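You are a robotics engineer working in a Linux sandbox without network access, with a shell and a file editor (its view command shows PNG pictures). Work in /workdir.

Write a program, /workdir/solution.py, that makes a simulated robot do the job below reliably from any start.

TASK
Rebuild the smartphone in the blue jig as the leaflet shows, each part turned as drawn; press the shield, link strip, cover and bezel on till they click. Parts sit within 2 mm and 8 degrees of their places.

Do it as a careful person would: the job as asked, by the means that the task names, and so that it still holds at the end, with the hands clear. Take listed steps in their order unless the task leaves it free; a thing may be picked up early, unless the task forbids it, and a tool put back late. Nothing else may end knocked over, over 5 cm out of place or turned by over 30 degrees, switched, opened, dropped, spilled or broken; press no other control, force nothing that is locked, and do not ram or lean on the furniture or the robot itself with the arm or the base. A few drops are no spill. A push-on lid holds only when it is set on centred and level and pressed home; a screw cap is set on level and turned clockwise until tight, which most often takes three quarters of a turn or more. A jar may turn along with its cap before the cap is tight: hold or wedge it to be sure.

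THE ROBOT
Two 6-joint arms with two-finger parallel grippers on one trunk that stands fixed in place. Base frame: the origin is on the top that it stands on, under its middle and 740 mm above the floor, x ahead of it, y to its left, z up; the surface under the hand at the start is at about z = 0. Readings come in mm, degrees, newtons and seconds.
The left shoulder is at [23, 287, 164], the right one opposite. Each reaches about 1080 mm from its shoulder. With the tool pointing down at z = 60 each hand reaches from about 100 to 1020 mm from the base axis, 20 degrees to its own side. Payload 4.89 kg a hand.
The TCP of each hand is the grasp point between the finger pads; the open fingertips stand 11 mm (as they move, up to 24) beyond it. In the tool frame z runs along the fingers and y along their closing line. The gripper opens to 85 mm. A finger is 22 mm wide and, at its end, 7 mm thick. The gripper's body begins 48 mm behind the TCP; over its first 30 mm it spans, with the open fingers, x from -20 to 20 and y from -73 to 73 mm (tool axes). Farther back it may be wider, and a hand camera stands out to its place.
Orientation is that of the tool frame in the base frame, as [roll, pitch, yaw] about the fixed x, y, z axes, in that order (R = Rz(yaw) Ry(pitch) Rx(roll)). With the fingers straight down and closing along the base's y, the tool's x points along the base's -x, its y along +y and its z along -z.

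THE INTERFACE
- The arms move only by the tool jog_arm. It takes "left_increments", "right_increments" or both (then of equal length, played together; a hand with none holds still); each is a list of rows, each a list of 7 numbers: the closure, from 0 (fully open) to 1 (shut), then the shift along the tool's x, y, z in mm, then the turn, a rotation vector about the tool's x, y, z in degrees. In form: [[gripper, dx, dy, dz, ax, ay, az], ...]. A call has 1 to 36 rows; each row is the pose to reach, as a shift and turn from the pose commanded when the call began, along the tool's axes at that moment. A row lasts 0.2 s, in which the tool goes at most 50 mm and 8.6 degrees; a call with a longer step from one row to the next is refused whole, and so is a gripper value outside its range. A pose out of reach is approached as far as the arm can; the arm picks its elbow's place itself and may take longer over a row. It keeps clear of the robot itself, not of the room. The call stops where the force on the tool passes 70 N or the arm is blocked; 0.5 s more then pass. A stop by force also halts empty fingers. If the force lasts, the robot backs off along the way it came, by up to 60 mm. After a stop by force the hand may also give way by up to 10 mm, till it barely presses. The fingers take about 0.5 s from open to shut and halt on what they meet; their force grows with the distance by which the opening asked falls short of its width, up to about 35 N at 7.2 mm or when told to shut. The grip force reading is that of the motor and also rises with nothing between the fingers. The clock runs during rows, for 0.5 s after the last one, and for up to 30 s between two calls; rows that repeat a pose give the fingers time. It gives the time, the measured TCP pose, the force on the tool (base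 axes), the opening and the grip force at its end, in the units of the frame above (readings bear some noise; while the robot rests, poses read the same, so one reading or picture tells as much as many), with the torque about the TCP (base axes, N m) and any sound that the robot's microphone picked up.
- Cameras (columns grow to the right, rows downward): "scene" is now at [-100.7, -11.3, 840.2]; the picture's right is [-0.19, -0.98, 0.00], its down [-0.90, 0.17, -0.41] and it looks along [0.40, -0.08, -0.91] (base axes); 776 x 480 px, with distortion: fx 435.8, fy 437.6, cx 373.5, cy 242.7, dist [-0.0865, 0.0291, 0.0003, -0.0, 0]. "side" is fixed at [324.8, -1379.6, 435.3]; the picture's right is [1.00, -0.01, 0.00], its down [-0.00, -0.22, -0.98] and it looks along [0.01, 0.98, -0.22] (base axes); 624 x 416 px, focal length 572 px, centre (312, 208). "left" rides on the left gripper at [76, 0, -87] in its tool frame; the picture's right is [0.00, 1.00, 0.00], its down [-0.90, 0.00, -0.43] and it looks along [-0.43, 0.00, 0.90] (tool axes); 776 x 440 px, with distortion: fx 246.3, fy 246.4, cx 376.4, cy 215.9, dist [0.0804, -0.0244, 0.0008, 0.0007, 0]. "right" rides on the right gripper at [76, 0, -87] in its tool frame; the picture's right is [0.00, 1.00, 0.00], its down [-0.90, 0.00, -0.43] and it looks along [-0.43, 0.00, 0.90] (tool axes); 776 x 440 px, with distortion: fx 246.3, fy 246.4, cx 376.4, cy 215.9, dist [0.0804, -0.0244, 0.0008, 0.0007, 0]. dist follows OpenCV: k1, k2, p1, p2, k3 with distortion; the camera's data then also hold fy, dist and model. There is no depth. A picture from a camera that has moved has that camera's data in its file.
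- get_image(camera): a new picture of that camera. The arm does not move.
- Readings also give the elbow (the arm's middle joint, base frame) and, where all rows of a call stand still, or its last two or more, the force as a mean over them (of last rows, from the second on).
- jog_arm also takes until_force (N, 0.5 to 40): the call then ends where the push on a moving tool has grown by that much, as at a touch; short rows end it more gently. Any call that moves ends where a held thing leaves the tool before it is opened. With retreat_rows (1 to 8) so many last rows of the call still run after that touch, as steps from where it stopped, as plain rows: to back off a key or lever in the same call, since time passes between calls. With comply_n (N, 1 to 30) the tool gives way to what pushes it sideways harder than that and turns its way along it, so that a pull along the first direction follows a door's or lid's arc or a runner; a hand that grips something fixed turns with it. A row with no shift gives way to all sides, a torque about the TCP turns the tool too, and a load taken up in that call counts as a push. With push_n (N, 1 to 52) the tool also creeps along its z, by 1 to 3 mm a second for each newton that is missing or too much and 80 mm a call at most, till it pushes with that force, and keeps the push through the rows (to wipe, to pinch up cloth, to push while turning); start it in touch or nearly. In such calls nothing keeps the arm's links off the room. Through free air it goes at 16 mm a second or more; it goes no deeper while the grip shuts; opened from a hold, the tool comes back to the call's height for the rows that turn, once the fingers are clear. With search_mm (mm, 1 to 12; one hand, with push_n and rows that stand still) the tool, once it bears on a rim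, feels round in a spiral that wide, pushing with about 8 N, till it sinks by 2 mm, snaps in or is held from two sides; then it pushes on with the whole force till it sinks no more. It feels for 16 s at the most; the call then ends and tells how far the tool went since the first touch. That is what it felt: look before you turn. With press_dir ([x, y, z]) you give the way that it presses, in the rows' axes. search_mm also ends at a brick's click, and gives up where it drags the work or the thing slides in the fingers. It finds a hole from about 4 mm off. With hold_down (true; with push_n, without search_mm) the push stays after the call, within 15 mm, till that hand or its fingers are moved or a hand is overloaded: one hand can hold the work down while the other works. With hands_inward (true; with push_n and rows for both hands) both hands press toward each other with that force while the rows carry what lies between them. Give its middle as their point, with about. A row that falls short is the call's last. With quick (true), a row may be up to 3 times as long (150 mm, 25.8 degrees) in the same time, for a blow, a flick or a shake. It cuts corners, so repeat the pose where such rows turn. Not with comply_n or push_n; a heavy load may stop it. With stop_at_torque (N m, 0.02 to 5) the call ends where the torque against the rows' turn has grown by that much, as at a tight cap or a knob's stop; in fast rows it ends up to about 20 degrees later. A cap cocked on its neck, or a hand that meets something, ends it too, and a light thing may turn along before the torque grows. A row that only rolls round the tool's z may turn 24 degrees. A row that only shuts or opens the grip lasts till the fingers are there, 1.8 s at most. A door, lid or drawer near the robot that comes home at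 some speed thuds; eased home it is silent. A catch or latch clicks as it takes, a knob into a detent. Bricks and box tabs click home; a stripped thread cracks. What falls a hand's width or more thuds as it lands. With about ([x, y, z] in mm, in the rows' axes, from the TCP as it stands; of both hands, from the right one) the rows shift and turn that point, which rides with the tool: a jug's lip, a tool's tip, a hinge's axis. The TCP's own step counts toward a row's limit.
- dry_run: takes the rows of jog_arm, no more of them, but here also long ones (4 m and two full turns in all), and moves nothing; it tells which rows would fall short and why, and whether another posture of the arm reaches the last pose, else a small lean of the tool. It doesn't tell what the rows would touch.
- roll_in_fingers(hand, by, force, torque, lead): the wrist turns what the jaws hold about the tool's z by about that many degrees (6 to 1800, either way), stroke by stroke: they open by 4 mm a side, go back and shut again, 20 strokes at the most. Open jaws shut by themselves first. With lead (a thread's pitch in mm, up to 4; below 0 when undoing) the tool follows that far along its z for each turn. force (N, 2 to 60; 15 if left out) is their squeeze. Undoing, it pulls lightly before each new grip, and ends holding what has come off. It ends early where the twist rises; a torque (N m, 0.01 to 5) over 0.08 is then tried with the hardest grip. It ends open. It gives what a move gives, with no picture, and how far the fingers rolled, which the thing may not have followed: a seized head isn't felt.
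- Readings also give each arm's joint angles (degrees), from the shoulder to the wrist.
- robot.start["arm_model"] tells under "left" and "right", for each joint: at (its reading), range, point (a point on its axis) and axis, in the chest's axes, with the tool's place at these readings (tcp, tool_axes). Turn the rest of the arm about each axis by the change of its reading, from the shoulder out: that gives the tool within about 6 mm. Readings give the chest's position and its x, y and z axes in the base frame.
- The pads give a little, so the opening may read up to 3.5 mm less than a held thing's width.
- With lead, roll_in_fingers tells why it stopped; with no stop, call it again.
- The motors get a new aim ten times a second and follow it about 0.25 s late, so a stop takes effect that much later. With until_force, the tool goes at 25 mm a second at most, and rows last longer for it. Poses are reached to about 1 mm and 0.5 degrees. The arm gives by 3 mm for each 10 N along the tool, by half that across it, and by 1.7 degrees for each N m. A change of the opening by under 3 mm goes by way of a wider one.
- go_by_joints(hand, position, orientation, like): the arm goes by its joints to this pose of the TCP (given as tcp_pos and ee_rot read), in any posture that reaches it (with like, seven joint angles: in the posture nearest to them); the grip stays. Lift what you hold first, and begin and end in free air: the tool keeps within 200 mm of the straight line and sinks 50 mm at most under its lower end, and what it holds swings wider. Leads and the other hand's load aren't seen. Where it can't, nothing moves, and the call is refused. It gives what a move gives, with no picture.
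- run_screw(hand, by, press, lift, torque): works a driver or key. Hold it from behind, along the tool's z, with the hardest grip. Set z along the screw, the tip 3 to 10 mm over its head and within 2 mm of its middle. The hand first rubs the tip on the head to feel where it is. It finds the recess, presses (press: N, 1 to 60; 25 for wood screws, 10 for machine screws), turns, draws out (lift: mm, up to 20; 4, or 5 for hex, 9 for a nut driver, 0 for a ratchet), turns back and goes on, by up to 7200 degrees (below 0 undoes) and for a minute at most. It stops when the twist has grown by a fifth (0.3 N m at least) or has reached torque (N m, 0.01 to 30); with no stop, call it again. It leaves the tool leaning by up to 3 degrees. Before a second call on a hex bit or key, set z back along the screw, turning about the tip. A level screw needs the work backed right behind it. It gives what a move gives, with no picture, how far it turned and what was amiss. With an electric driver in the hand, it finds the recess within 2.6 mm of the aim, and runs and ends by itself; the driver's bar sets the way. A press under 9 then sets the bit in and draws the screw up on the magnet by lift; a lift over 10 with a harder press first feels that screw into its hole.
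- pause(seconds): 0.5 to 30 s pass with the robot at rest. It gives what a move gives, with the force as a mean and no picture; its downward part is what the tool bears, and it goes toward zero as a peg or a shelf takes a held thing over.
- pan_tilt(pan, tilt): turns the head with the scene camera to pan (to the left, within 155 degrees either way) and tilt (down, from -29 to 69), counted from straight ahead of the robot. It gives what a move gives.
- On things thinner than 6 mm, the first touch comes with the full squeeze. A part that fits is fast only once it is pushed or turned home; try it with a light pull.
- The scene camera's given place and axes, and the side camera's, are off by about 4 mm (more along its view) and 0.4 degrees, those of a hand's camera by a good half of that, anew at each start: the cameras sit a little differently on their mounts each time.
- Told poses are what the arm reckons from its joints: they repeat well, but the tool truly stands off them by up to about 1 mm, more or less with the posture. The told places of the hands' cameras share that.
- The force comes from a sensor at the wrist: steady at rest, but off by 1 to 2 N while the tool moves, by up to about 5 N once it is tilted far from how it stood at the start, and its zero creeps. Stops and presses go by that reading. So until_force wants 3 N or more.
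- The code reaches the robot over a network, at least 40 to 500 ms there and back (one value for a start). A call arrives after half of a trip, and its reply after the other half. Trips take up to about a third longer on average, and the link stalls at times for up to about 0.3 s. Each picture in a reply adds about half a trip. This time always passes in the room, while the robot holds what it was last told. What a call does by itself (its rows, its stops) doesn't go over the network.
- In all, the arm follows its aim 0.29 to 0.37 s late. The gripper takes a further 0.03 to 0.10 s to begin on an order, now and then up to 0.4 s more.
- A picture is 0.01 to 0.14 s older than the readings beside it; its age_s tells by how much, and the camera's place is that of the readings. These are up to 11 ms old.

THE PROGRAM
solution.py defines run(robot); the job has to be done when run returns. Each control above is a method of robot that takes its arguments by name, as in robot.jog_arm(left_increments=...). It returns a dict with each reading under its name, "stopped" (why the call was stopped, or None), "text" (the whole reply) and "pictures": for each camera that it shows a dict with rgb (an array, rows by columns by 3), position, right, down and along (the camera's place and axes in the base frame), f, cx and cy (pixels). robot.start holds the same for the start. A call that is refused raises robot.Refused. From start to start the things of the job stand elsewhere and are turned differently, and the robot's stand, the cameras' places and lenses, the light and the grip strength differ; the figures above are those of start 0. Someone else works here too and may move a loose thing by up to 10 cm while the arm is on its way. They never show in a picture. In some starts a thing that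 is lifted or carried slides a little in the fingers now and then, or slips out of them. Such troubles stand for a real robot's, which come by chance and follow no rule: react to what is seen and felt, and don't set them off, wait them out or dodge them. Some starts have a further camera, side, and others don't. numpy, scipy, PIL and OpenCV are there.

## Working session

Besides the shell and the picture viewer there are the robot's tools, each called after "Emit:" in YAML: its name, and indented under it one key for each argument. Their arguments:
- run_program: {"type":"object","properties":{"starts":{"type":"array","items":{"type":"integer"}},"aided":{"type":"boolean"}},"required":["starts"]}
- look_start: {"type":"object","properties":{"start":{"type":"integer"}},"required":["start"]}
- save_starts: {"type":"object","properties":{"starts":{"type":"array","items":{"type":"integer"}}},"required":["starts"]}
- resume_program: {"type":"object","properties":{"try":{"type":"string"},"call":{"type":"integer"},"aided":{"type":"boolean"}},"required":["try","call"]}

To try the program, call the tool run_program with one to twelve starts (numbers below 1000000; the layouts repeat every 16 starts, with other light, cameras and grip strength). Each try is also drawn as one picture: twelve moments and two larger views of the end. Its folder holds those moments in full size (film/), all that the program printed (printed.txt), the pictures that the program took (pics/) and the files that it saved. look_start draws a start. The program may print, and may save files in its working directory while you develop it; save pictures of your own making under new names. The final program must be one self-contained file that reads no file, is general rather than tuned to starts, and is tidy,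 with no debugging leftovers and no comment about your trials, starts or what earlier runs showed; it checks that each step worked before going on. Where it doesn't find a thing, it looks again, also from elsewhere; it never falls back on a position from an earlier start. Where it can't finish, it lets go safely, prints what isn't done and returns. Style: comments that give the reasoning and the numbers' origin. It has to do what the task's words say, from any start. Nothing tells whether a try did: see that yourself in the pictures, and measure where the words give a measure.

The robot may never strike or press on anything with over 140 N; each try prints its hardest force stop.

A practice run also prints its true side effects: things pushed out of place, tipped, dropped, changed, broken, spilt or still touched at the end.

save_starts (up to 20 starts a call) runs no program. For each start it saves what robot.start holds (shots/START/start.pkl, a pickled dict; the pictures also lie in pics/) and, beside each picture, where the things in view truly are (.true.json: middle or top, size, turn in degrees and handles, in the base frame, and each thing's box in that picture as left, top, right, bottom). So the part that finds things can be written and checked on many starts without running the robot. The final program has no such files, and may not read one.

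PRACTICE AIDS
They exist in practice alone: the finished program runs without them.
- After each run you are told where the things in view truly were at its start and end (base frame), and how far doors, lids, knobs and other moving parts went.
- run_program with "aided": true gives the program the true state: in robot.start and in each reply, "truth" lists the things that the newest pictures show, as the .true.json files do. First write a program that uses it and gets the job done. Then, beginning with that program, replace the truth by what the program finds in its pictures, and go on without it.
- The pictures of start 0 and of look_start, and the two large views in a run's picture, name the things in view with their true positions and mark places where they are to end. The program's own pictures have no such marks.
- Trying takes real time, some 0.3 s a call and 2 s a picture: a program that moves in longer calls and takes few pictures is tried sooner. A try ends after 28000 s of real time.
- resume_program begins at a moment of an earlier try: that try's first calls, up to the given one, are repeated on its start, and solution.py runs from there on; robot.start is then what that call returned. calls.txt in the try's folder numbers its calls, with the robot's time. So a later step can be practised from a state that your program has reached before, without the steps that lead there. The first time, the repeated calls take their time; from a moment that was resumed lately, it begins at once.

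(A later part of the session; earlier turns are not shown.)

```bash
cd /workdir && ls && ls src runs && cat mk.sh && wc -l src/*.py && cat src/a_geom.py src/b_view.py src/c_fit.py
```

```text
dev.py
fit.py
lib0.py
mk.sh
old
pics
runs
shots
solution.py
src
start0
t1.py
t10.py
t11.py
t12.py
t13.py
t14.py
t15.py
t16.py
t17.py
t18.py
t19.py
t2.py
t20.py
t21.py
t22.py
t23.py
t3.py
t4.py
t5.py
t6.py
t7.py
t8.py
t9.py
tmp
truth.py
vis.py
runs:
002_start0
003_start0
004_start0
005_start0
006_start0
007_start0
008_start0
008_start1
009_start0
010_start0
011_start0
012_start0
013_start0
013_start16
013_start32
013_start48
014_start0
014_start16
014_start32
014_start48
015_start0
016_start0
016_start32
017_start0
017_start16
017_start32
017_start48

src:
a_geom.py
b_view.py
c_fit.py
d_arm.py
e_parts.py
g_work.py
z_dev.py
z_dry.py
z_lib.py
#!/bin/bash
cd /workdir; cat src/[a-y]_*.py src/z_lib.py ${1:-src/z_dev.py} > solution.py; python3 -c "import ast;ast.parse(open('solution.py').read())"; wc -l solution.py; date
   58 src/a_geom.py
   56 src/b_view.py
  118 src/c_fit.py
  136 src/d_arm.py
   98 src/e_parts.py
  135 src/g_work.py
   30 src/z_dev.py
   16 src/z_dry.py
   22 src/z_lib.py
  669 total
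import cv2
import numpy as np
from scipy.optimize import least_squares
from scipy.spatial.transform import Rotation
from scipy.special import ndtr

inv = np.linalg.inv
norm = np.linalg.norm


def pose(p=(0, 0, 0), turn=(0, 0, 0)):
    """A 4x4 pose from a place and a rotation vector in degrees."""
    T = np.eye(4)
    T[:3, :3] = Rotation.from_rotvec(turn, degrees=True).as_matrix()
    T[:3, 3] = p
    return T


def flat(x=0, y=0, z=0, yaw=0):
    return pose((x, y, z), (0, 0, yaw))


def turn_of(T):
    return Rotation.from_matrix(T[:3, :3]).as_rotvec(degrees=True)


def yaw_of(T):
    return np.degrees(np.arctan2(T[1, 0], T[0, 0]))


def wrap(angle, period=360):
    return (angle + period / 2) % period - period / 2


def apply(T, points):
    return np.asarray(points, float) @ T[:3, :3].T + T[:3, 3]


def shifted(T, d):
    """T moved by d along the base axes."""
    return pose(d) @ T


def raised(T, dz):
    return shifted(T, (0, 0, dz))


def at_height(T, z):
    return raised(T, z - T[2, 3])


def down(x, y, z, heading):
    """The tool pointing down, its camera looking along `heading` (degrees from base x)."""
    return flat(x, y, z, heading) @ pose(turn=(0, 180, 0))


def heading_of(T):
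    return wrap(yaw_of(T) + 180)


def told_pose(picture):
    T = pose(picture["position"])
    T[:3, :3] = Rotation.from_matrix(np.column_stack([picture[k] for k in ("right", "down", "along")])).as_matrix()
    return T


class View:
    """One picture of a hand's camera, with the poses of that camera (T) and of the tool."""
    _ideal = {}

    def __init__(self, picture, tool, mount):
        self.rgb, self.f = picture["rgb"], picture["f"]
        self.K = np.array([[self.f, 0, picture["cx"]], [0, picture.get("fy", self.f), picture["cy"]], [0, 0, 1]])
        self.dist = np.array(picture.get("dist", np.zeros(5)), float)
        self.tool, self.T = tool, tool @ mount
        self.hidden = []

    @property
    def ideal(self):
        """For each pixel, where a lens without distortion would show it (px from the axis)."""
        key = self.K.tobytes() + self.dist.tobytes()
        if key not in View._ideal:
            h, w = self.rgb.shape[:2]
            uv = np.stack(np.meshgrid(np.arange(w), np.arange(h)), -1).reshape(-1, 1, 2).astype(float)
            rays = cv2.undistortPointsIter(uv, self.K, self.dist, None, None, (cv2.TERM_CRITERIA_COUNT, 20, 0))
            View._ideal[key] = (self.f * rays.reshape(h, w, 2)).astype(np.float32)
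        return View._ideal[key]

    def unhidden(self, xy):
        """Which of the ideal pixels xy no finger covers (`hidden`: convex bodies, base frame)."""
        free = np.ones(len(xy), bool)
        for body in self.hidden:
            c = apply(inv(self.T), body)
            free &= inside(self.f * c[:, :2] / c[:, 2:], xy) < -1.5
        return free

    def pixel(self, points):
        c = apply(inv(self.T), points)
        x, y = (c[..., i] / np.maximum(c[..., 2], 1e-3) for i in (0, 1))
        k1, k2, p1, p2, k3 = self.dist
        r2 = x * x + y * y
        gain = 1 + r2 * (k1 + r2 * (k2 + r2 * k3))
        u = x * gain + 2 * p1 * x * y + p2 * (r2 + 2 * x * x)
        v = y * gain + p1 * (r2 + 2 * y * y) + 2 * p2 * x * y
        uv = np.stack([self.K[0, 0] * u + self.K[0, 2], self.K[1, 1] * v + self.K[1, 2]], -1)
        uv[r2 > 3.2] = -1e4  # beyond the picture's corners the lens formula folds back
        return uv

    def plan(self, T, w, h, step):
        """The w x h mm round T's origin in its xy plane as seen from above, at `step` mm a pixel."""
        nx, ny = round(w / step), round(h / step)
        a, b = np.meshgrid((np.arange(nx) - (nx - 1) / 2) * step, ((ny - 1) / 2 - np.arange(ny)) * step)
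        uv = self.pixel(apply(T, np.stack([a, b, 0 * a], -1))).astype(np.float32)
        return cv2.remap(self.rgb, uv[..., 0], uv[..., 1], cv2.INTER_LINEAR)


# A model is a list of convex faces (corners, colour), each painted over the ones before it.

def block(u, v, w, h, z0, z1, colour, r=0.0):
    """A w x h block round (u, v) from height z0 to z1 with corner radius r; z0 = z1 is a print."""
    t = np.radians(np.arange(0, 91, 15 if 2 * r >= min(w, h) else 30) if r else [0])
    q = np.column_stack([w / 2 - r + r * np.cos(t), h / 2 - r + r * np.sin(t)])
    ring = np.vstack([q, (q * [-1, 1])[::-1], -q, (q * [1, -1])[::-1]]) + [u, v]
    top, foot = (np.column_stack([ring, np.full(len(ring), z)]) for z in (z1, z0))
    flanks = [(np.vstack([top, foot]), 0.6 * np.array(colour))] if z1 != z0 else []
    return flanks + [(top, np.array(colour, float))]


def disc(u, v, d, z0, z1, colour):
    return block(u, v, d, d, z0, z1, colour, d / 2)


def inside(corners, xy):
    """How far each of the points xy lies inside the corners' hull."""
    hull = cv2.convexHull(corners.astype(np.float32))[:, 0]
    edge = np.roll(hull, -1, 0) - hull
    length = norm(edge, axis=1)
    real = length > 1e-2
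    normal = edge[real, ::-1] * np.float32([-1, 1]) / length[real, None]
    return (normal @ xy.T - (normal * hull[real]).sum(1)[:, None]).min(0)


def shares(faces, T, f, xy, blur):
    """Each face's share of each pixel (row 0: the background); T is the model's pose in the camera."""
    W = np.zeros((len(faces) + 1, len(xy)), np.float32)
    W[0] = 1
    x, y = np.ascontiguousarray(xy.T)
    for k in range(len(faces), 0, -1):
        c = apply(T, faces[k - 1][0])
        c = (f * c[:, :2] / c[:, 2:]).astype(np.float32)
        lo, hi = c.min(0) - 4 * blur, c.max(0) + 4 * blur
        near = np.flatnonzero((x > lo[0]) & (x < hi[0]) & (y > lo[1]) & (y < hi[1]))
        W[k, near] = np.maximum(W[0, near] - ndtr(inside(c, xy[near]) / -blur), 0)
        W[0, near] -= W[k, near]
    return W


class Patch:
    """The piece of a picture round a model, with the colours that the model's faces have in it.

    Metal changes its colour with the angle and the light differs from day to day, so the colours
    are taken from the picture, and only the edges between them decide the pose."""

    def __init__(self, view, faces, T, blur, inner=False):
        self.view, self.blur = view, blur
        uv = view.pixel(apply(view.T @ T, np.vstack([face[0] for face in faces])))
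        uv = uv[uv[:, 0] > -1e3]
        size = view.rgb.shape[1::-1]
        lo = np.clip(uv.min(0, initial=1e4) - 6 - 3 * blur, 0, size).astype(int)
        hi = np.clip(uv.max(0, initial=0) + 7 + 3 * blur, 0, size).astype(int)
        self.seen = (hi - lo >= 12).all()
        if not self.seen:
            return
        window = np.s_[lo[1]:hi[1], lo[0]:hi[0]]
        rgb = view.rgb[window].astype(np.float32)
        if blur > LENS_BLUR:
            rgb = cv2.GaussianBlur(rgb, (0, 0), np.sqrt(blur ** 2 - LENS_BLUR ** 2))
        self.shape, rgb, xy = rgb.shape, rgb.reshape(-1, 3), view.ideal[window].reshape(-1, 2)
        W = shares(faces, T, view.f, xy, blur)
        free = view.unhidden(xy)
        A = (W * free).astype(float)
        self.colours = np.linalg.solve(A @ A.T + 0.3 * np.eye(len(A)), A @ rgb + 0.3 * rgb.mean(0))
        self.areas = A.sum(1)
        rest = rgb - W.T @ self.colours
        edge = (W.max(0) < 0.995) & free & (W[0] < (0.05 if inner else 2))
        self.seen = edge.sum() > 30
        # Shadows and sheen: each face's colour follows its own plain pixels nearby.
        self.local = np.repeat(self.colours[:, None].astype(np.float32), edge.sum(), 1)
        for k, plain in enumerate(A > 0.98):
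            if plain.sum() > 20:
                sums = np.column_stack([rest * plain[:, None], plain]).astype(np.float32)
                sums = cv2.GaussianBlur(sums.reshape(*self.shape[:2], 4), (0, 0), 2.0).reshape(-1, 4)[edge]
                self.local[k] += sums[:, :3] / (sums[:, 3:] + 0.003)
        self.xy, self.rgb, self.edge = xy[edge], rgb[edge], edge
        self.drawn = np.einsum("kn,knc->nc", W[:, edge], self.local)

    def draw(self, faces, T):
        return np.einsum("kn,knc->nc", shares(faces, T, self.view.f, self.xy, self.blur), self.local)


LENS_BLUR = 0.8  # px, the width of a sharp edge in the hands' pictures


def fit(views, model, spread, blurs=(2.0, 1.6, 1.2, 1.0, 0.8, 0.8, 0.8), inner=False):
    """Gauss-Newton fit of a drawn model to pictures, from blurred to sharp.

    model(x) gives the faces and their pose in each view's camera; x starts at zero and is
    expected within `spread` of it (0 holds it). With `inner`, the sharp rounds leave out the
    model's outline, which ribs and neighbours disturb. Returns x and the last patches."""
    x, step, free = np.zeros(len(spread)), 0.05, np.flatnonzero(spread)
    for blur in blurs:
        faces, poses = model(x)
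        moved = [model(x + step * e) for e in np.eye(len(x))[free]]
        H = np.diag((20 / np.array(spread, float)[free]) ** 2)  # 20: a pixel's scatter in grey levels
        g = -H @ x[free]
        patches = [Patch(view, faces, T, blur, inner and blur < 1.3) for view, T in zip(views, poses)]
        for k, patch in enumerate(patches):
            if patch.seen:
                rest = patch.rgb - patch.drawn
                J = np.array([patch.draw(m[0], m[1][k]) - patch.drawn for m in moved], float) / step
                miss = norm(rest, axis=1)
                weight = 1 / (1 + (miss / max(2.5 * np.median(miss), 8)) ** 2)
                H += np.einsum("inc,jnc,n->ij", J, J, weight)
                g += np.einsum("inc,nc,n->i", J, rest, weight)
        x[free] += np.linalg.solve(H, g)
    return x, [patch for patch in patches if patch.seen]


def refine(views, faces, G, spread, **options):
    """The pose near G at which the faces best match the views; spread: 3 shifts, 3 turns."""
    x, _ = fit(views, lambda x: (faces, [inv(view.T) @ G @ pose(x[:3], x[3:]) for view in views]), spread, **options)
    return G @ pose(x[:3], x[3:])
```

```bash
cd /workdir && cat src/d_arm.py src/e_parts.py
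```

```text
class Trouble(Exception):
    """A step did not work."""


# Fingertips beyond the TCP against the opening, measured by touching the table.
TIP_REACH = ((0, 8.9, 17.5, 25.7, 34.3, 47.2, 59.1, 72.3, 85.1), (23.9, 24.3, 24.2, 23.85, 23.0, 21.4, 19.15, 15.6, 11.0))


def tip(width):
    return float(np.interp(width, *TIP_REACH))


class Arm:
    def __init__(self, robot, side):
        self.robot, self.side = robot, side
        self.axis = np.array(robot.start["arm_model"][side]["point"][0][:2])
        self.grip = 0.0
        self.read(robot.start)
        self.aim = self.T.copy()
        self.mount = inv(self.T) @ told_pose(robot.start["pictures"][side])

    def read(self, reply):
        self.reply = reply
        self.T = pose(reply[self.side + "_tcp_pos"])
        self.T[:3, :3] = Rotation.from_euler("xyz", reply[self.side + "_ee_rot"], degrees=True).as_matrix()
        self.force = np.array(reply[self.side + "_force"], float)
        self.width = reply[self.side + "_width"]

    def rows(self, poses):
        steps = [inv(self.aim) @ T for T in poses]
        return {self.side + "_increments": [[float(v) for v in (self.grip, *S[:3, 3], *turn_of(S))] for S in steps]}

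    def play(self, poses, **options):
        """Run through the poses, one a row; returns why it stopped, if it did."""
        for k in range(0, len(poses), 36):
            self.read(self.robot.jog_arm(**self.rows(poses[k:k + 36]), **options))
            self.aim = poses[k:k + 36][-1]
            if self.reply["stopped"]:
                self.aim = self.T.copy()
                return self.reply["stopped"]
        return None

    def line(self, A, B, step=40.0):
        turn = turn_of(inv(A) @ B)
        n = int(max(1, np.ceil(norm(B[:3, 3] - A[:3, 3]) / step), np.ceil(norm(turn) / 8)))
        return [shifted(A @ pose(turn=turn * k / n), (B[:3, 3] - A[:3, 3]) * k / n) for k in range(1, n + 1)]

    def arc(self, A, B, step=40.0):
        """From A to B round the arm's own base, which a straight line might cut too closely."""
        def polar(T):
            d = T[:2, 3] - self.axis
            bearing = np.degrees(np.arctan2(d[1], d[0]))
            return np.array([norm(d), bearing, T[2, 3], bearing + wrap(heading_of(T) - bearing)])
        a, b = polar(A), polar(B)
        length = norm([b[0] - a[0], max(a[0], b[0]) * np.radians(b[1] - a[1]), b[2] - a[2]])
        n = int(max(1, np.ceil(length / step), np.ceil(abs(b[3] - a[3]) / 8)))
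        return [down(*(self.axis + r * np.array([np.cos(np.radians(t)), np.sin(np.radians(t))])), z, h)
                for r, t, z, h in np.linspace(a, b, n + 1)[1:]]

    def route(self, T, over):
        A, B = at_height(self.aim, max(over, self.aim[2, 3])), at_height(T, max(over, T[2, 3]))
        poses = self.line(self.aim, A) if A[2, 3] > self.aim[2, 3] + 0.5 else []
        poses += self.arc(A, B)
        return poses + self.line(poses[-1], T) + [T] * 2

    def reaches(self, T, over):
        poses = self.route(T, over)
        return "fall short" not in self.robot.dry_run(**self.rows(poses[::-1 - len(poses) // 36][::-1]))["text"]

    def go(self, T, over=0.0):
        stopped = self.play(self.route(T, over))
        if stopped or norm(self.T[:3, 3] - T[:3, 3]) > 3:
            self.aim = self.T.copy()
            raise Trouble(f"the {self.side} hand did not get to {T[:3, 3].round()}: {stopped}")

    def lift(self, T):
        """Rise to T from a touch. Stops and presses change the robot's own aim by an unknown
        bit, and a move by the joints is the one call that sets it outright."""
        self.play(self.line(self.aim, at_height(self.aim, T[2, 3])))
        self.play(self.line(self.aim, T))
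        self.read(self.robot.go_by_joints(
            hand=self.side, position=T[:3, 3].tolist(), like=self.reply[self.side + "_joint angles"],
            orientation=Rotation.from_matrix(T[:3, :3]).as_euler("xyz", degrees=True).tolist()))
        self.aim = T.copy()

    def trim(self, goal, point, near=0.45):
        """Bring `point` (tool frame) to where it is when the tool stands at `goal`.

        The arm moves in steps of 1 mm and 0.5 degrees, and each step of 1 mm scatters by 0.2 mm.
        So it bobs until chance leaves it near, and leans to cover the rest: 0.2 mm a step."""
        def miss():
            return apply(goal, point) - apply(self.T, point)
        for _ in range(12):
            if np.abs(miss()).max() <= near:
                break
            self.play([raised(goal, 1.5)] * 2 + [goal] * 3)
        for _ in range(2):
            lever = self.T[:3, :3] @ point
            lean = np.degrees(np.cross(lever, miss() * [1, 1, 0]) / (lever @ lever))
            lean[2] = wrap(yaw_of(goal) - yaw_of(self.T))
            if np.abs(lean).max() < 0.3:
                break
            self.play([pose(self.T[:3, 3]) @ pose(turn=lean) @ pose(-self.T[:3, 3]) @ self.T] * 3)
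        return miss()

    def set_opening(self, width):
        """The opening that the next rows ask for."""
        self.grip = float(np.clip(1 - width / 85, 0, 1))

    def open_to(self, width):
        self.set_opening(width)
        self.play([self.aim] * 3)

    def touch(self, depth, force=3.0, step=0.7):
        """Go down by at most `depth`; True at a touch."""
        return bool(self.play(self.line(self.aim, raised(self.aim, -depth), step), until_force=force))

    def look(self, tag="view"):
        reply = self.robot.get_image(camera=self.side)
        view = View(reply["pictures"][self.side], self.T.copy(), self.mount)
        w = self.width / 2
        for s in (1, -1):
            finger = [(-0.3, tip(self.width) + 0.5), (8, tip(self.width) + 0.5), (-0.3, -22), (22, -22)]
            links = [(w - 6, -22), (w + 22, -22), (10, -70), (75, -70)]
            view.hidden.append(apply(self.T, [(x, s * (w + y), z) for x in (-12, 12) for y, z in finger]))
            view.hidden.append(apply(self.T, [(x, s * y, z) for x in (-20, 20) for y, z in links]))
        view.hidden.append(apply(self.T, [(x, y, z) for x in (-38, 38) for y in (-40, 40) for z in (-70, -50)]))
        keep(view, reply, tag)
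        return view

    def park(self):
        out = 1 if self.side == "left" else -1
        bearing = np.radians(150 * out)
        self.go(down(*(self.axis + 420 * np.array([np.cos(bearing), np.sin(bearing)])), 430, 150 * out), 430)


BLACK, STEEL, GOLD, GREEN = (45, 45, 45), (175, 172, 155), (205, 165, 70), (30, 115, 65)
BLUE, LENS, ORANGE, RED = (40, 85, 170), (40, 65, 110), (215, 120, 45), (175, 40, 40)
YELLOW, WHITE, GREY, TEAL = (220, 200, 60), (215, 215, 205), (85, 85, 90), (15, 110, 105)


def prints(z, colour, w, h, *places):
    return [face for u, v in places or [(0, 0)] for face in block(u, v, w, h, z, z, colour)]


def dots(z, colour, d, *places):
    return [face for u, v in places or [(0, 0)] for face in disc(u, v, d, z, z, colour)]


class Part:
    def __init__(self, name, faces, seat, across, width, tips, clear, at=(0, 0)):
        self.name, self.faces, self.seat = name, faces, flat(*seat)
        corners = np.vstack([face[0] for face in faces])
        self.lo, self.hi = corners.min(0), corners.max(0)
        self.across, self.width, self.tips, self.clear, self.at = across, width, tips, clear, at

    def grasp(self):
        """The tool's pose in the part's frame when it grips."""
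        return down(*self.at, self.tips + tip(self.width), 90 if self.across == "u" else 0)


PADS = prints(0.1, BLACK, 33, 37, (-5.55, -11.5)) + prints(0.3, ORANGE, 18, 28, (15, 32.1))
RIBS_ALONG = ((-26.9, 32, 46), (-14.9, -63, -50), (-14.9, -48.6, -37), (-11.75, 32, 46), (-10.8, 38.5, 63.3),
              (-8.45, 13.5, 37), (2.2, 38.5, 63.3), (4, 52, 63.3), (16.9, -48.8, 12), (26.1, 52, 63.3))
RIBS_ACROSS = ((-49.55, -14.3, 27), (-48.95, -27, -15.6), (-35.9, -27, 16.3), (12.8, -27, 27), (31.6, -26.5, -12),
               (37.85, -10, 1.5), (46.8, -26.5, -12), (50.85, -10, 27), (51.75, 4.5, 25.5))
FRAME = (block(0, 0, 60, 132, 0, 0, STEEL, 3) + PADS
         + [block(u, (a + b) / 2, 0.7, b - a, 0, 1.8, GREY)[0] for u, a, b in RIBS_ALONG]
         + [block((a + b) / 2, v, b - a, 0.7, 0, 1.8, GREY)[0] for v, a, b in RIBS_ACROSS]
         + prints(3.5, STEEL, 18.4, 17.1, (-18.2, 22.3))
         + block(-28.8, 0, 2.4, 129, 0, 3, STEEL) + block(28.8, 0, 2.4, 129, 0, 3, STEEL)
         + block(0, -64.8, 57, 2.4, 0, 3, STEEL) + block(0, 64.8, 57, 2.4, 0, 3, STEEL))

CHARGING = Part("charging board",
                block(0, 0, 40.5, 12, 0, 2, GREEN) + block(-6.7, -2, 8.1, 7.4, 2, 3.8, STEEL)
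                + prints(2.6, GOLD, 6.3, 3.3, (15.05, 0.1)),
                (6.55, -56.7, 0), "v", 12.4, -1.0, 3.9)
LOGIC = Part("logic board",
             block(5.4, 0, 23.5, 36, 0, 1.9, GREEN)[:1] + block(0, -6.55, 34.3, 22.9, 0, 1.9, GREEN)
             + prints(1.9, GREEN, 23.5, 36, (5.4, 0)) + block(5.1, 11.2, 10.9, 10, 1.9, 3.2, BLACK)
             + prints(2.5, GOLD, 6.4, 3.35, (11.8, -13.15)) + block(-5.2, -7.1, 18.3, 14.3, 1.9, 3.75, GOLD)
             + prints(3.8, BLACK, 10.9, 10.9, (-5.2, -7.1)),
             (9.75, 31.85, 0), "v", 35.8, -1.0, 3.3, (4, 0))
LARGE = Part("large camera",
             block(0, 0, 14.8, 14.8, 0, 3.9, STEEL) + disc(0, 0, 11.1, 3.9, 5.2, BLACK) + dots(5.4, LENS, 7.2)
             + dots(5.7, BLACK, 2.7),
             (-19.35, 55.35, 0), "u", 15, 0.3, 4.4)
SMALL = Part("small camera",
             block(0, 0, 13, 13, 0, 3.9, BLACK) + disc(0, 0, 9.5, 3.9, 5.2, BLACK) + dots(5.4, LENS, 5.9)
             + dots(5.7, BLACK, 2.4),
             (-19.35, 39.2, 0), "u", 13, 0.3, 4.4)
EARPIECE = Part("earpiece",
                block(0, 0, 19.8, 9.7, 0, 4.2, BLACK) + prints(4.4, STEEL, 13.35, 7.3)
                + prints(4.4, GOLD, 1.9, 6.3, (-8.2, 0), (8.2, 0)),
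                (15.05, 57.8, 0), "v", 10, 0.6, 4.4)
SELFIE = Part("selfie camera", block(0, 0, 11, 11, 0, 3.8, ORANGE) + prints(4.1, STEEL, 7, 7),
              (-4.3, 57.35, 0), "v", 11, 0.3, 4.5, (3, 0))
FLASH = Part("flash", block(0, 0, 11, 11, 0, 3.85, WHITE) + dots(4.25, YELLOW, 6.4),
             (-4.3, 44.35, 0), "v", 11, 0.3, 4.7, (3, 0))
MOTOR = Part("vibration motor", disc(0, 0, 10.8, 0, 3.6, STEEL) + dots(4.15, BLUE, 8.55),
             (-21.4, -42.4, 0), "u", 11, 0.3, 4.4)
SOCKET = Part("headphone socket", block(0, 0, 11, 12.4, 0, 4.1, BLUE) + prints(4.5, GOLD, 9, 3, (0, 4.2)),
              (-21.4, -56.45, 0), "u", 11, 0.5, 4.4)
SPEAKER = Part("loudspeaker",
               block(0, 0, 29.7, 11.6, 0, 4.3, BLACK) + prints(4.6, STEEL, 16, 8.7)
               + dots(4.6, RED, 4.1, (-11.35, 0), (11.35, 0)),
               (1, -42.4, 0), "v", 11.7, 0.6, 4.4)
BATTERY = Part("battery",
               block(0, 0, 42.7, 46.4, 0, 4.2, BLACK) + prints(4.5, YELLOW, 40.6, 5.85, (0, 19.35))
               + prints(4.5, ORANGE, 10.6, 8.85, (10.95, 17.85)),
               (-5.55, -11.55, 0), "u", 43, 0.6, 4.4)
STRIP = Part("link strip",
             block(0, 0, 8.1, 76, 1.4, 2, ORANGE) + block(0, 37.75, 7.9, 5.9, 1.4, 2.1, STEEL)
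             + block(0, -37.75, 7.9, 5.9, 1.4, 2.1, STEEL),
             (21.55, -18.95, 2.2), "u", 8, -1.0, 5.1)
SHIELD = Part("steel shield",
              block(0, 0, 22, 18, 1, 2.3, STEEL)
              + dots(2.35, BLACK, 0.8, *[(u, v) for u in (-7, 0, 7) for v in (-4.95, 4.95)]),
              (4.55, 24.75, 1.9), "u", 22, -0.7, 4.2)
COVER = Part("back cover", block(0, 0, 59.7, 131.8, 0, 3.6, TEAL, 3) + prints(3.8, GREY, 25.2, 27.7, (-12.8, 47.3)),
             (0, 0, 3), "u", 60, 0.2, 5.2)
BEZEL = Part("camera bezel",
             block(0, 0, 29.8, 32.4, 2, 3.4, BLACK, 2) + dots(4.05, STEEL, 11.85, (-6.55, 7.7))
             + dots(4.05, LENS, 10.1, (-6.55, 7.7)) + dots(4.05, STEEL, 10.2, (-6.55, -8.25))
             + dots(4.05, LENS, 8.5, (-6.55, -8.25)) + prints(4.05, YELLOW, 4.2, 13.1, (8.35, -3.3)),
             (-12.8, 47.3, 5), "u", 30, 0.5, 8.5)
TRAY = Part("SIM tray",
            block(0.4, 0, 21, 14.4, 0, 1.4, GREY) + prints(1.7, GOLD, 12.4, 8.85, (1.85, 0))
            + block(-9.9, 0, 1.7, 16.1, -0.5, 2.3, RED),
            (-21, 22.3, 0.5), "v", 15, -1.0, 0, (-16, 0))
PARTS = [CHARGING, LOGIC, SMALL, LARGE, EARPIECE, SELFIE, FLASH, MOTOR, SOCKET, SPEAKER, BATTERY, SHIELD, STRIP,
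         COVER, BEZEL, TRAY]
```

```bash
cd /workdir && cat src/g_work.py src/z_lib.py src/z_dev.py
```

```text
POST = 13.3  # the parts wait on posts this high
TRAVEL = 66  # TCP height for carrying: the fingertips pass 20 mm over the phone
EDGE = np.array([11, 0, tip(0)])  # the shut fingers' edge on the camera's side
CHECK_POSES = [down(u, 35, 42, 90) for u in (-90, 90)]  # each shows the whole phone, 72 degrees apart


class Hand(Arm):
    """An arm at work on the phone; `frame` is the frame's floor as this arm reckons it."""

    def calibrate(self, F):
        """Feel the height of the frame's floor, then fit the frame and the camera's mount to
        seven views. Half a turn of the wrist tells a shifted camera from a shifted frame, and
        the views from the sides tell a turned camera from a shifted one."""
        self.set_opening(0)
        above = F @ down(-5.5, -11.5, 42, 90)
        self.go(raised(above, -12), TRAVEL)
        if not self.touch(12):
            raise Trouble("the frame's floor was not felt")
        F = at_height(F, self.T[2, 3] - tip(0) - 0.1)
        self.lift(above)
        views = []
        for u, v, heading in ((-90, 35, 90), (0, 35, 90), (90, 35, 90), (65, 0, 0), (0, 0, 0), (-65, 0, 180), (0, 0, 180)):
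            self.set_opening(0 if heading == 90 else 85)
            self.go(F @ down(u, v, 42, heading))
            views.append(self.look())
        for faces, blurs in ((PADS, (6, 5, 4, 3, 2, 1.5)), (FRAME, (1.2, 1, 0.8, 0.8))):
            def model(x):
                return faces, [inv(view.tool @ self.mount @ pose(x[:3], x[3:6])) @ F @ flat(x[6], x[7], 0, x[8])
                               for view in views]
            x, _ = fit(views, model, [3, 3, 3, 0.5, 0.5, 0.5, 5, 5, 5], blurs)
            self.mount, F = self.mount @ pose(x[:3], x[3:6]), F @ flat(x[6], x[7], 0, x[8])
        self.frame = F
        note("mount", six(self.mount).round(3).tolist(), "frame", six(F).round(3).tolist())

    def measure(self, part, G):
        """The part's pose from a view straight down and a slanted one from over its grasp."""
        over = raised(G @ part.grasp(), 14)
        self.set_opening(part.width + 24)
        tops = [over @ pose(turn=(0, 0, turn)) @ pose((-70, 0, 0)) for turn in (0, -90, 90)]
        top = next((T for T in tops if self.reaches(T, TRAVEL)), None)
        if top is None:
            raise Trouble("it is out of reach")
        self.go(top, TRAVEL)
        views = [self.look(part.name + " a")]
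        G = refine(views, part.faces, G, [3, 3, 0, 0, 0, 3], blurs=(4, 3, 2, 1.5, 1, 0.8))
        self.go(raised(G @ part.grasp(), 12))
        views.append(self.look(part.name + " b"))
        free = refine(views, part.faces, G, [2, 2, 3, 0, 0, 2])
        note(part.name, "at", six(G), "stereo", six(inv(G) @ free))
        return G

    def slip(self, part, held, tag=""):
        """How far the held part lies from `held` (its pose in the tool) along the tool's y and z."""
        def model(x):
            return part.faces, [inv(self.mount) @ pose((0, x[0], x[1])) @ held]
        return fit([self.look(part.name + tag)], model, [1, 2], inner=True)[0]

    def holds(self, part):
        return self.width > part.width - 1.3

    def pick(self, part, G):
        """Grip the part at G; returns its pose in the tool's frame."""
        self.set_opening(part.width + 6)
        self.go(G @ part.grasp())
        self.open_to(part.width - 2.5)
        held, nominal = inv(self.T) @ G, inv(part.grasp())
        note(" grip", self.width, self.force, "off", (held - nominal)[:3, 3])
        held[1, 3], held[:3, :3] = nominal[1, 3], nominal[:3, :3]  # the pads centre and square it
        self.go(raised(self.aim, 8))
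        if not self.holds(part):
            raise Trouble("the fingers missed it")
        self.gripped = self.slip(part, held, " c")
        return held

    def place(self, part, held, seat):
        T = at_height(self.frame @ seat @ inv(held), self.frame[2, 3] + part.clear + tip(part.width))
        self.go(raised(T, 5), TRAVEL)
        note(" in hand", self.gripped, self.slip(part, held, " d") - self.gripped)
        self.go(T)
        self.trim(T, held[:3, 3], 0.55)
        note(" release at", six(inv(self.frame @ part.seat) @ self.T @ held), self.force)
        self.open_to(part.width + 3)
        self.play(self.line(self.aim, raised(T, 12)))

    def inspect(self, part, tag=""):
        """Where the part lies against its seat."""
        views = []
        self.set_opening(0)
        for T in CHECK_POSES:
            self.go(self.frame @ T, TRAVEL)
            views.append(self.look(part.name + tag))
        seat = self.frame @ part.seat
        off = inv(seat) @ refine(views, part.faces, seat, [2, 2, 2, 4, 4, 4], inner=True)
        note(" lies", six(off), true(views[0], part))
        return off

    def edge_pose(self, point):
        """The shut fingers leaning by 20 degrees, their edge at `point` of the frame."""
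        T = self.frame @ down(0, 0, 0, 90) @ pose(turn=(0, -20, 0))
        return shifted(T, apply(self.frame, point) - apply(T, EDGE))

    def bear_on(self, point):
        """Bring the fingers' edge down on what lies at `point`; returns the way back and the height felt."""
        self.set_opening(0)
        above = self.frame @ down(point[0], point[1], 45, 90)
        self.go(above, TRAVEL)
        near = self.edge_pose(np.add(point, (0, 0, 3.5)))
        self.play(self.line(above, raised(near, 5)) + [near] * 3)
        if not self.touch(9):
            self.lift(above)
            raise Trouble("nothing was felt there")
        return above, apply(inv(self.frame) @ self.T, EDGE)[2]

    def nudge(self, part, off):
        """Drag a part that rests on a rib into its pocket by the corner that is farthest out."""
        reach = np.maximum(part.hi[:2] - (9, 6), 0)
        spots = np.array([(a * reach[0], b * reach[1], 0) for a in (-1, 1) for b in (-1, 1)])
        ways = (spots - apply(off, spots)) * (1, 1, 0)
        k = np.argmax(norm(ways, axis=1))
        above, z = self.bear_on(apply(part.seat @ off, spots[k] + (0, 0, part.hi[2])))
        way = self.frame[:3, :3] @ ways[k] * (1 + 1.5 / norm(ways[k]))
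        start = raised(self.aim, -1)
        end = shifted(start, way - (0, 0, 0.7))
        self.play([start] * 2 + self.line(start, end, 0.7) + [end] * 2)
        note(" nudged", spots[k], ways[k], "from", z, "to", apply(inv(self.frame) @ self.T, EDGE)[2], self.force)
        self.lift(above)

    def press(self, point, force):
        above, z = self.bear_on(point)
        for f in force:
            self.play([self.aim] * 6, push_n=f, press_dir=(-self.aim[2, :3]).tolist())
            note(" press", point, f, "from", round(z, 2), "to", apply(inv(self.frame) @ self.T, EDGE), self.force, self.reply.get("sound"), self.reply["text"].splitlines()[-1][:80])
        self.lift(above)


import pickle
np.set_printoptions(suppress=True, linewidth=200, precision=2)
WHERE = {"charging board": (185, -290.5, -84), "logic board": (312.9, 155.3, -56.3), "small camera": (219, 166.5, -60.4),
         "large camera": (285, 204, -56), "earpiece": (340.2, 106.6, -59.4), "selfie camera": (255.2, 122.6, -55.7),
         "flash": (282.9, 74, -64.5), "vibration motor": (306, -273, -86), "headphone socket": (251.9, -278, -87.6),
         "loudspeaker": (231, -352.4, -81.6), "battery": (371.5, -244.7, -80.8), "link strip": (277.3, -225.5, -84.6),
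         "steel shield": (229, 43.5, -60.6), "back cover": (344.8, -341.6, -84.6), "camera bezel": (147.7, 126.1, -60.5),
         "SIM tray": (160.5, 58.6, -60.6)}
N = [0]
TRUE = {"flash": "flash module", "battery": "flat battery", "SIM tray": "sim tray"}
def six(T): return np.r_[T[:3, 3], turn_of(T)]
def note(*a): print(*a)
def keep(view, reply, tag):
    tr = reply.get("truth", [])
    tr = tr.get("things", []) if isinstance(tr, dict) else tr
    view.truth = {t["name"]: t for t in tr}; N[0] += 1
    pickle.dump(view.__dict__, open(f"{N[0]:03d}_{tag.replace(' ', '_')}.pkl", "wb"))
def true(v, part):
    t = v.truth.get(TRUE.get(part.name, part.name))
    return t and (t["centre"], t["yaw"], "TILT", t["tilt"])


def run(robot):
    rng = np.random.default_rng(int(robot.start["pictures"]["left"]["rgb"].sum()))
    L, R = Hand(robot, "left"), Hand(robot, "right")
    R.park(); L.go(down(400, 150, 400, 0), 400)
    L.calibrate(flat(327, -80, 23, -90))
    rough = rng.random() < 2 and abs(robot.start["left_tcp_pos"][0]) > 0
    for part in PARTS[:15]:
        x, y, yaw = WHERE[part.name]
        for k in range(3):
            try:
                held = L.pick(part, L.measure(part, flat(x, y, POST, yaw))); break
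            except Trouble as e:
                print("TROUBLE", e); L.open_to(part.width + 10)
        a = rng.uniform(0, 6.3); r = rng.choice([0, 1.3]) if part in PARTS[:11] else 0
        L.place(part, held, part.seat @ flat(r * np.cos(a), r * np.sin(a), 0, r * rng.choice([0, -2, 2])))
        off = L.inspect(part, " e")
        if part in PARTS[:11]:
            for k in range(3):
                t = L.last_true = true(pickle_last(), part)
                if t and t[3] == 0 and off[2, 3] < 1.2: break
                L.nudge(part, off); off = L.inspect(part, " f")
        else:
            pts = {STRIP: [(21.6, 18.7, 5), (21.6, -56.6, 5)], SHIELD: [(4.55, 24.75, 5.5)], COVER: [(0, 0, 8), (0, -45, 8), (10, 45, 8)], BEZEL: [(-12.8, 47.3, 10)]}[part]
            for p in pts: L.press(p, (5, 10, 16, 24))
            L.inspect(part, " f")
def pickle_last():
    import glob
    v = View.__new__(View); v.__dict__ = pickle.load(open(sorted(glob.glob("[0-9]*.pkl"))[-1], "rb")); return v
```

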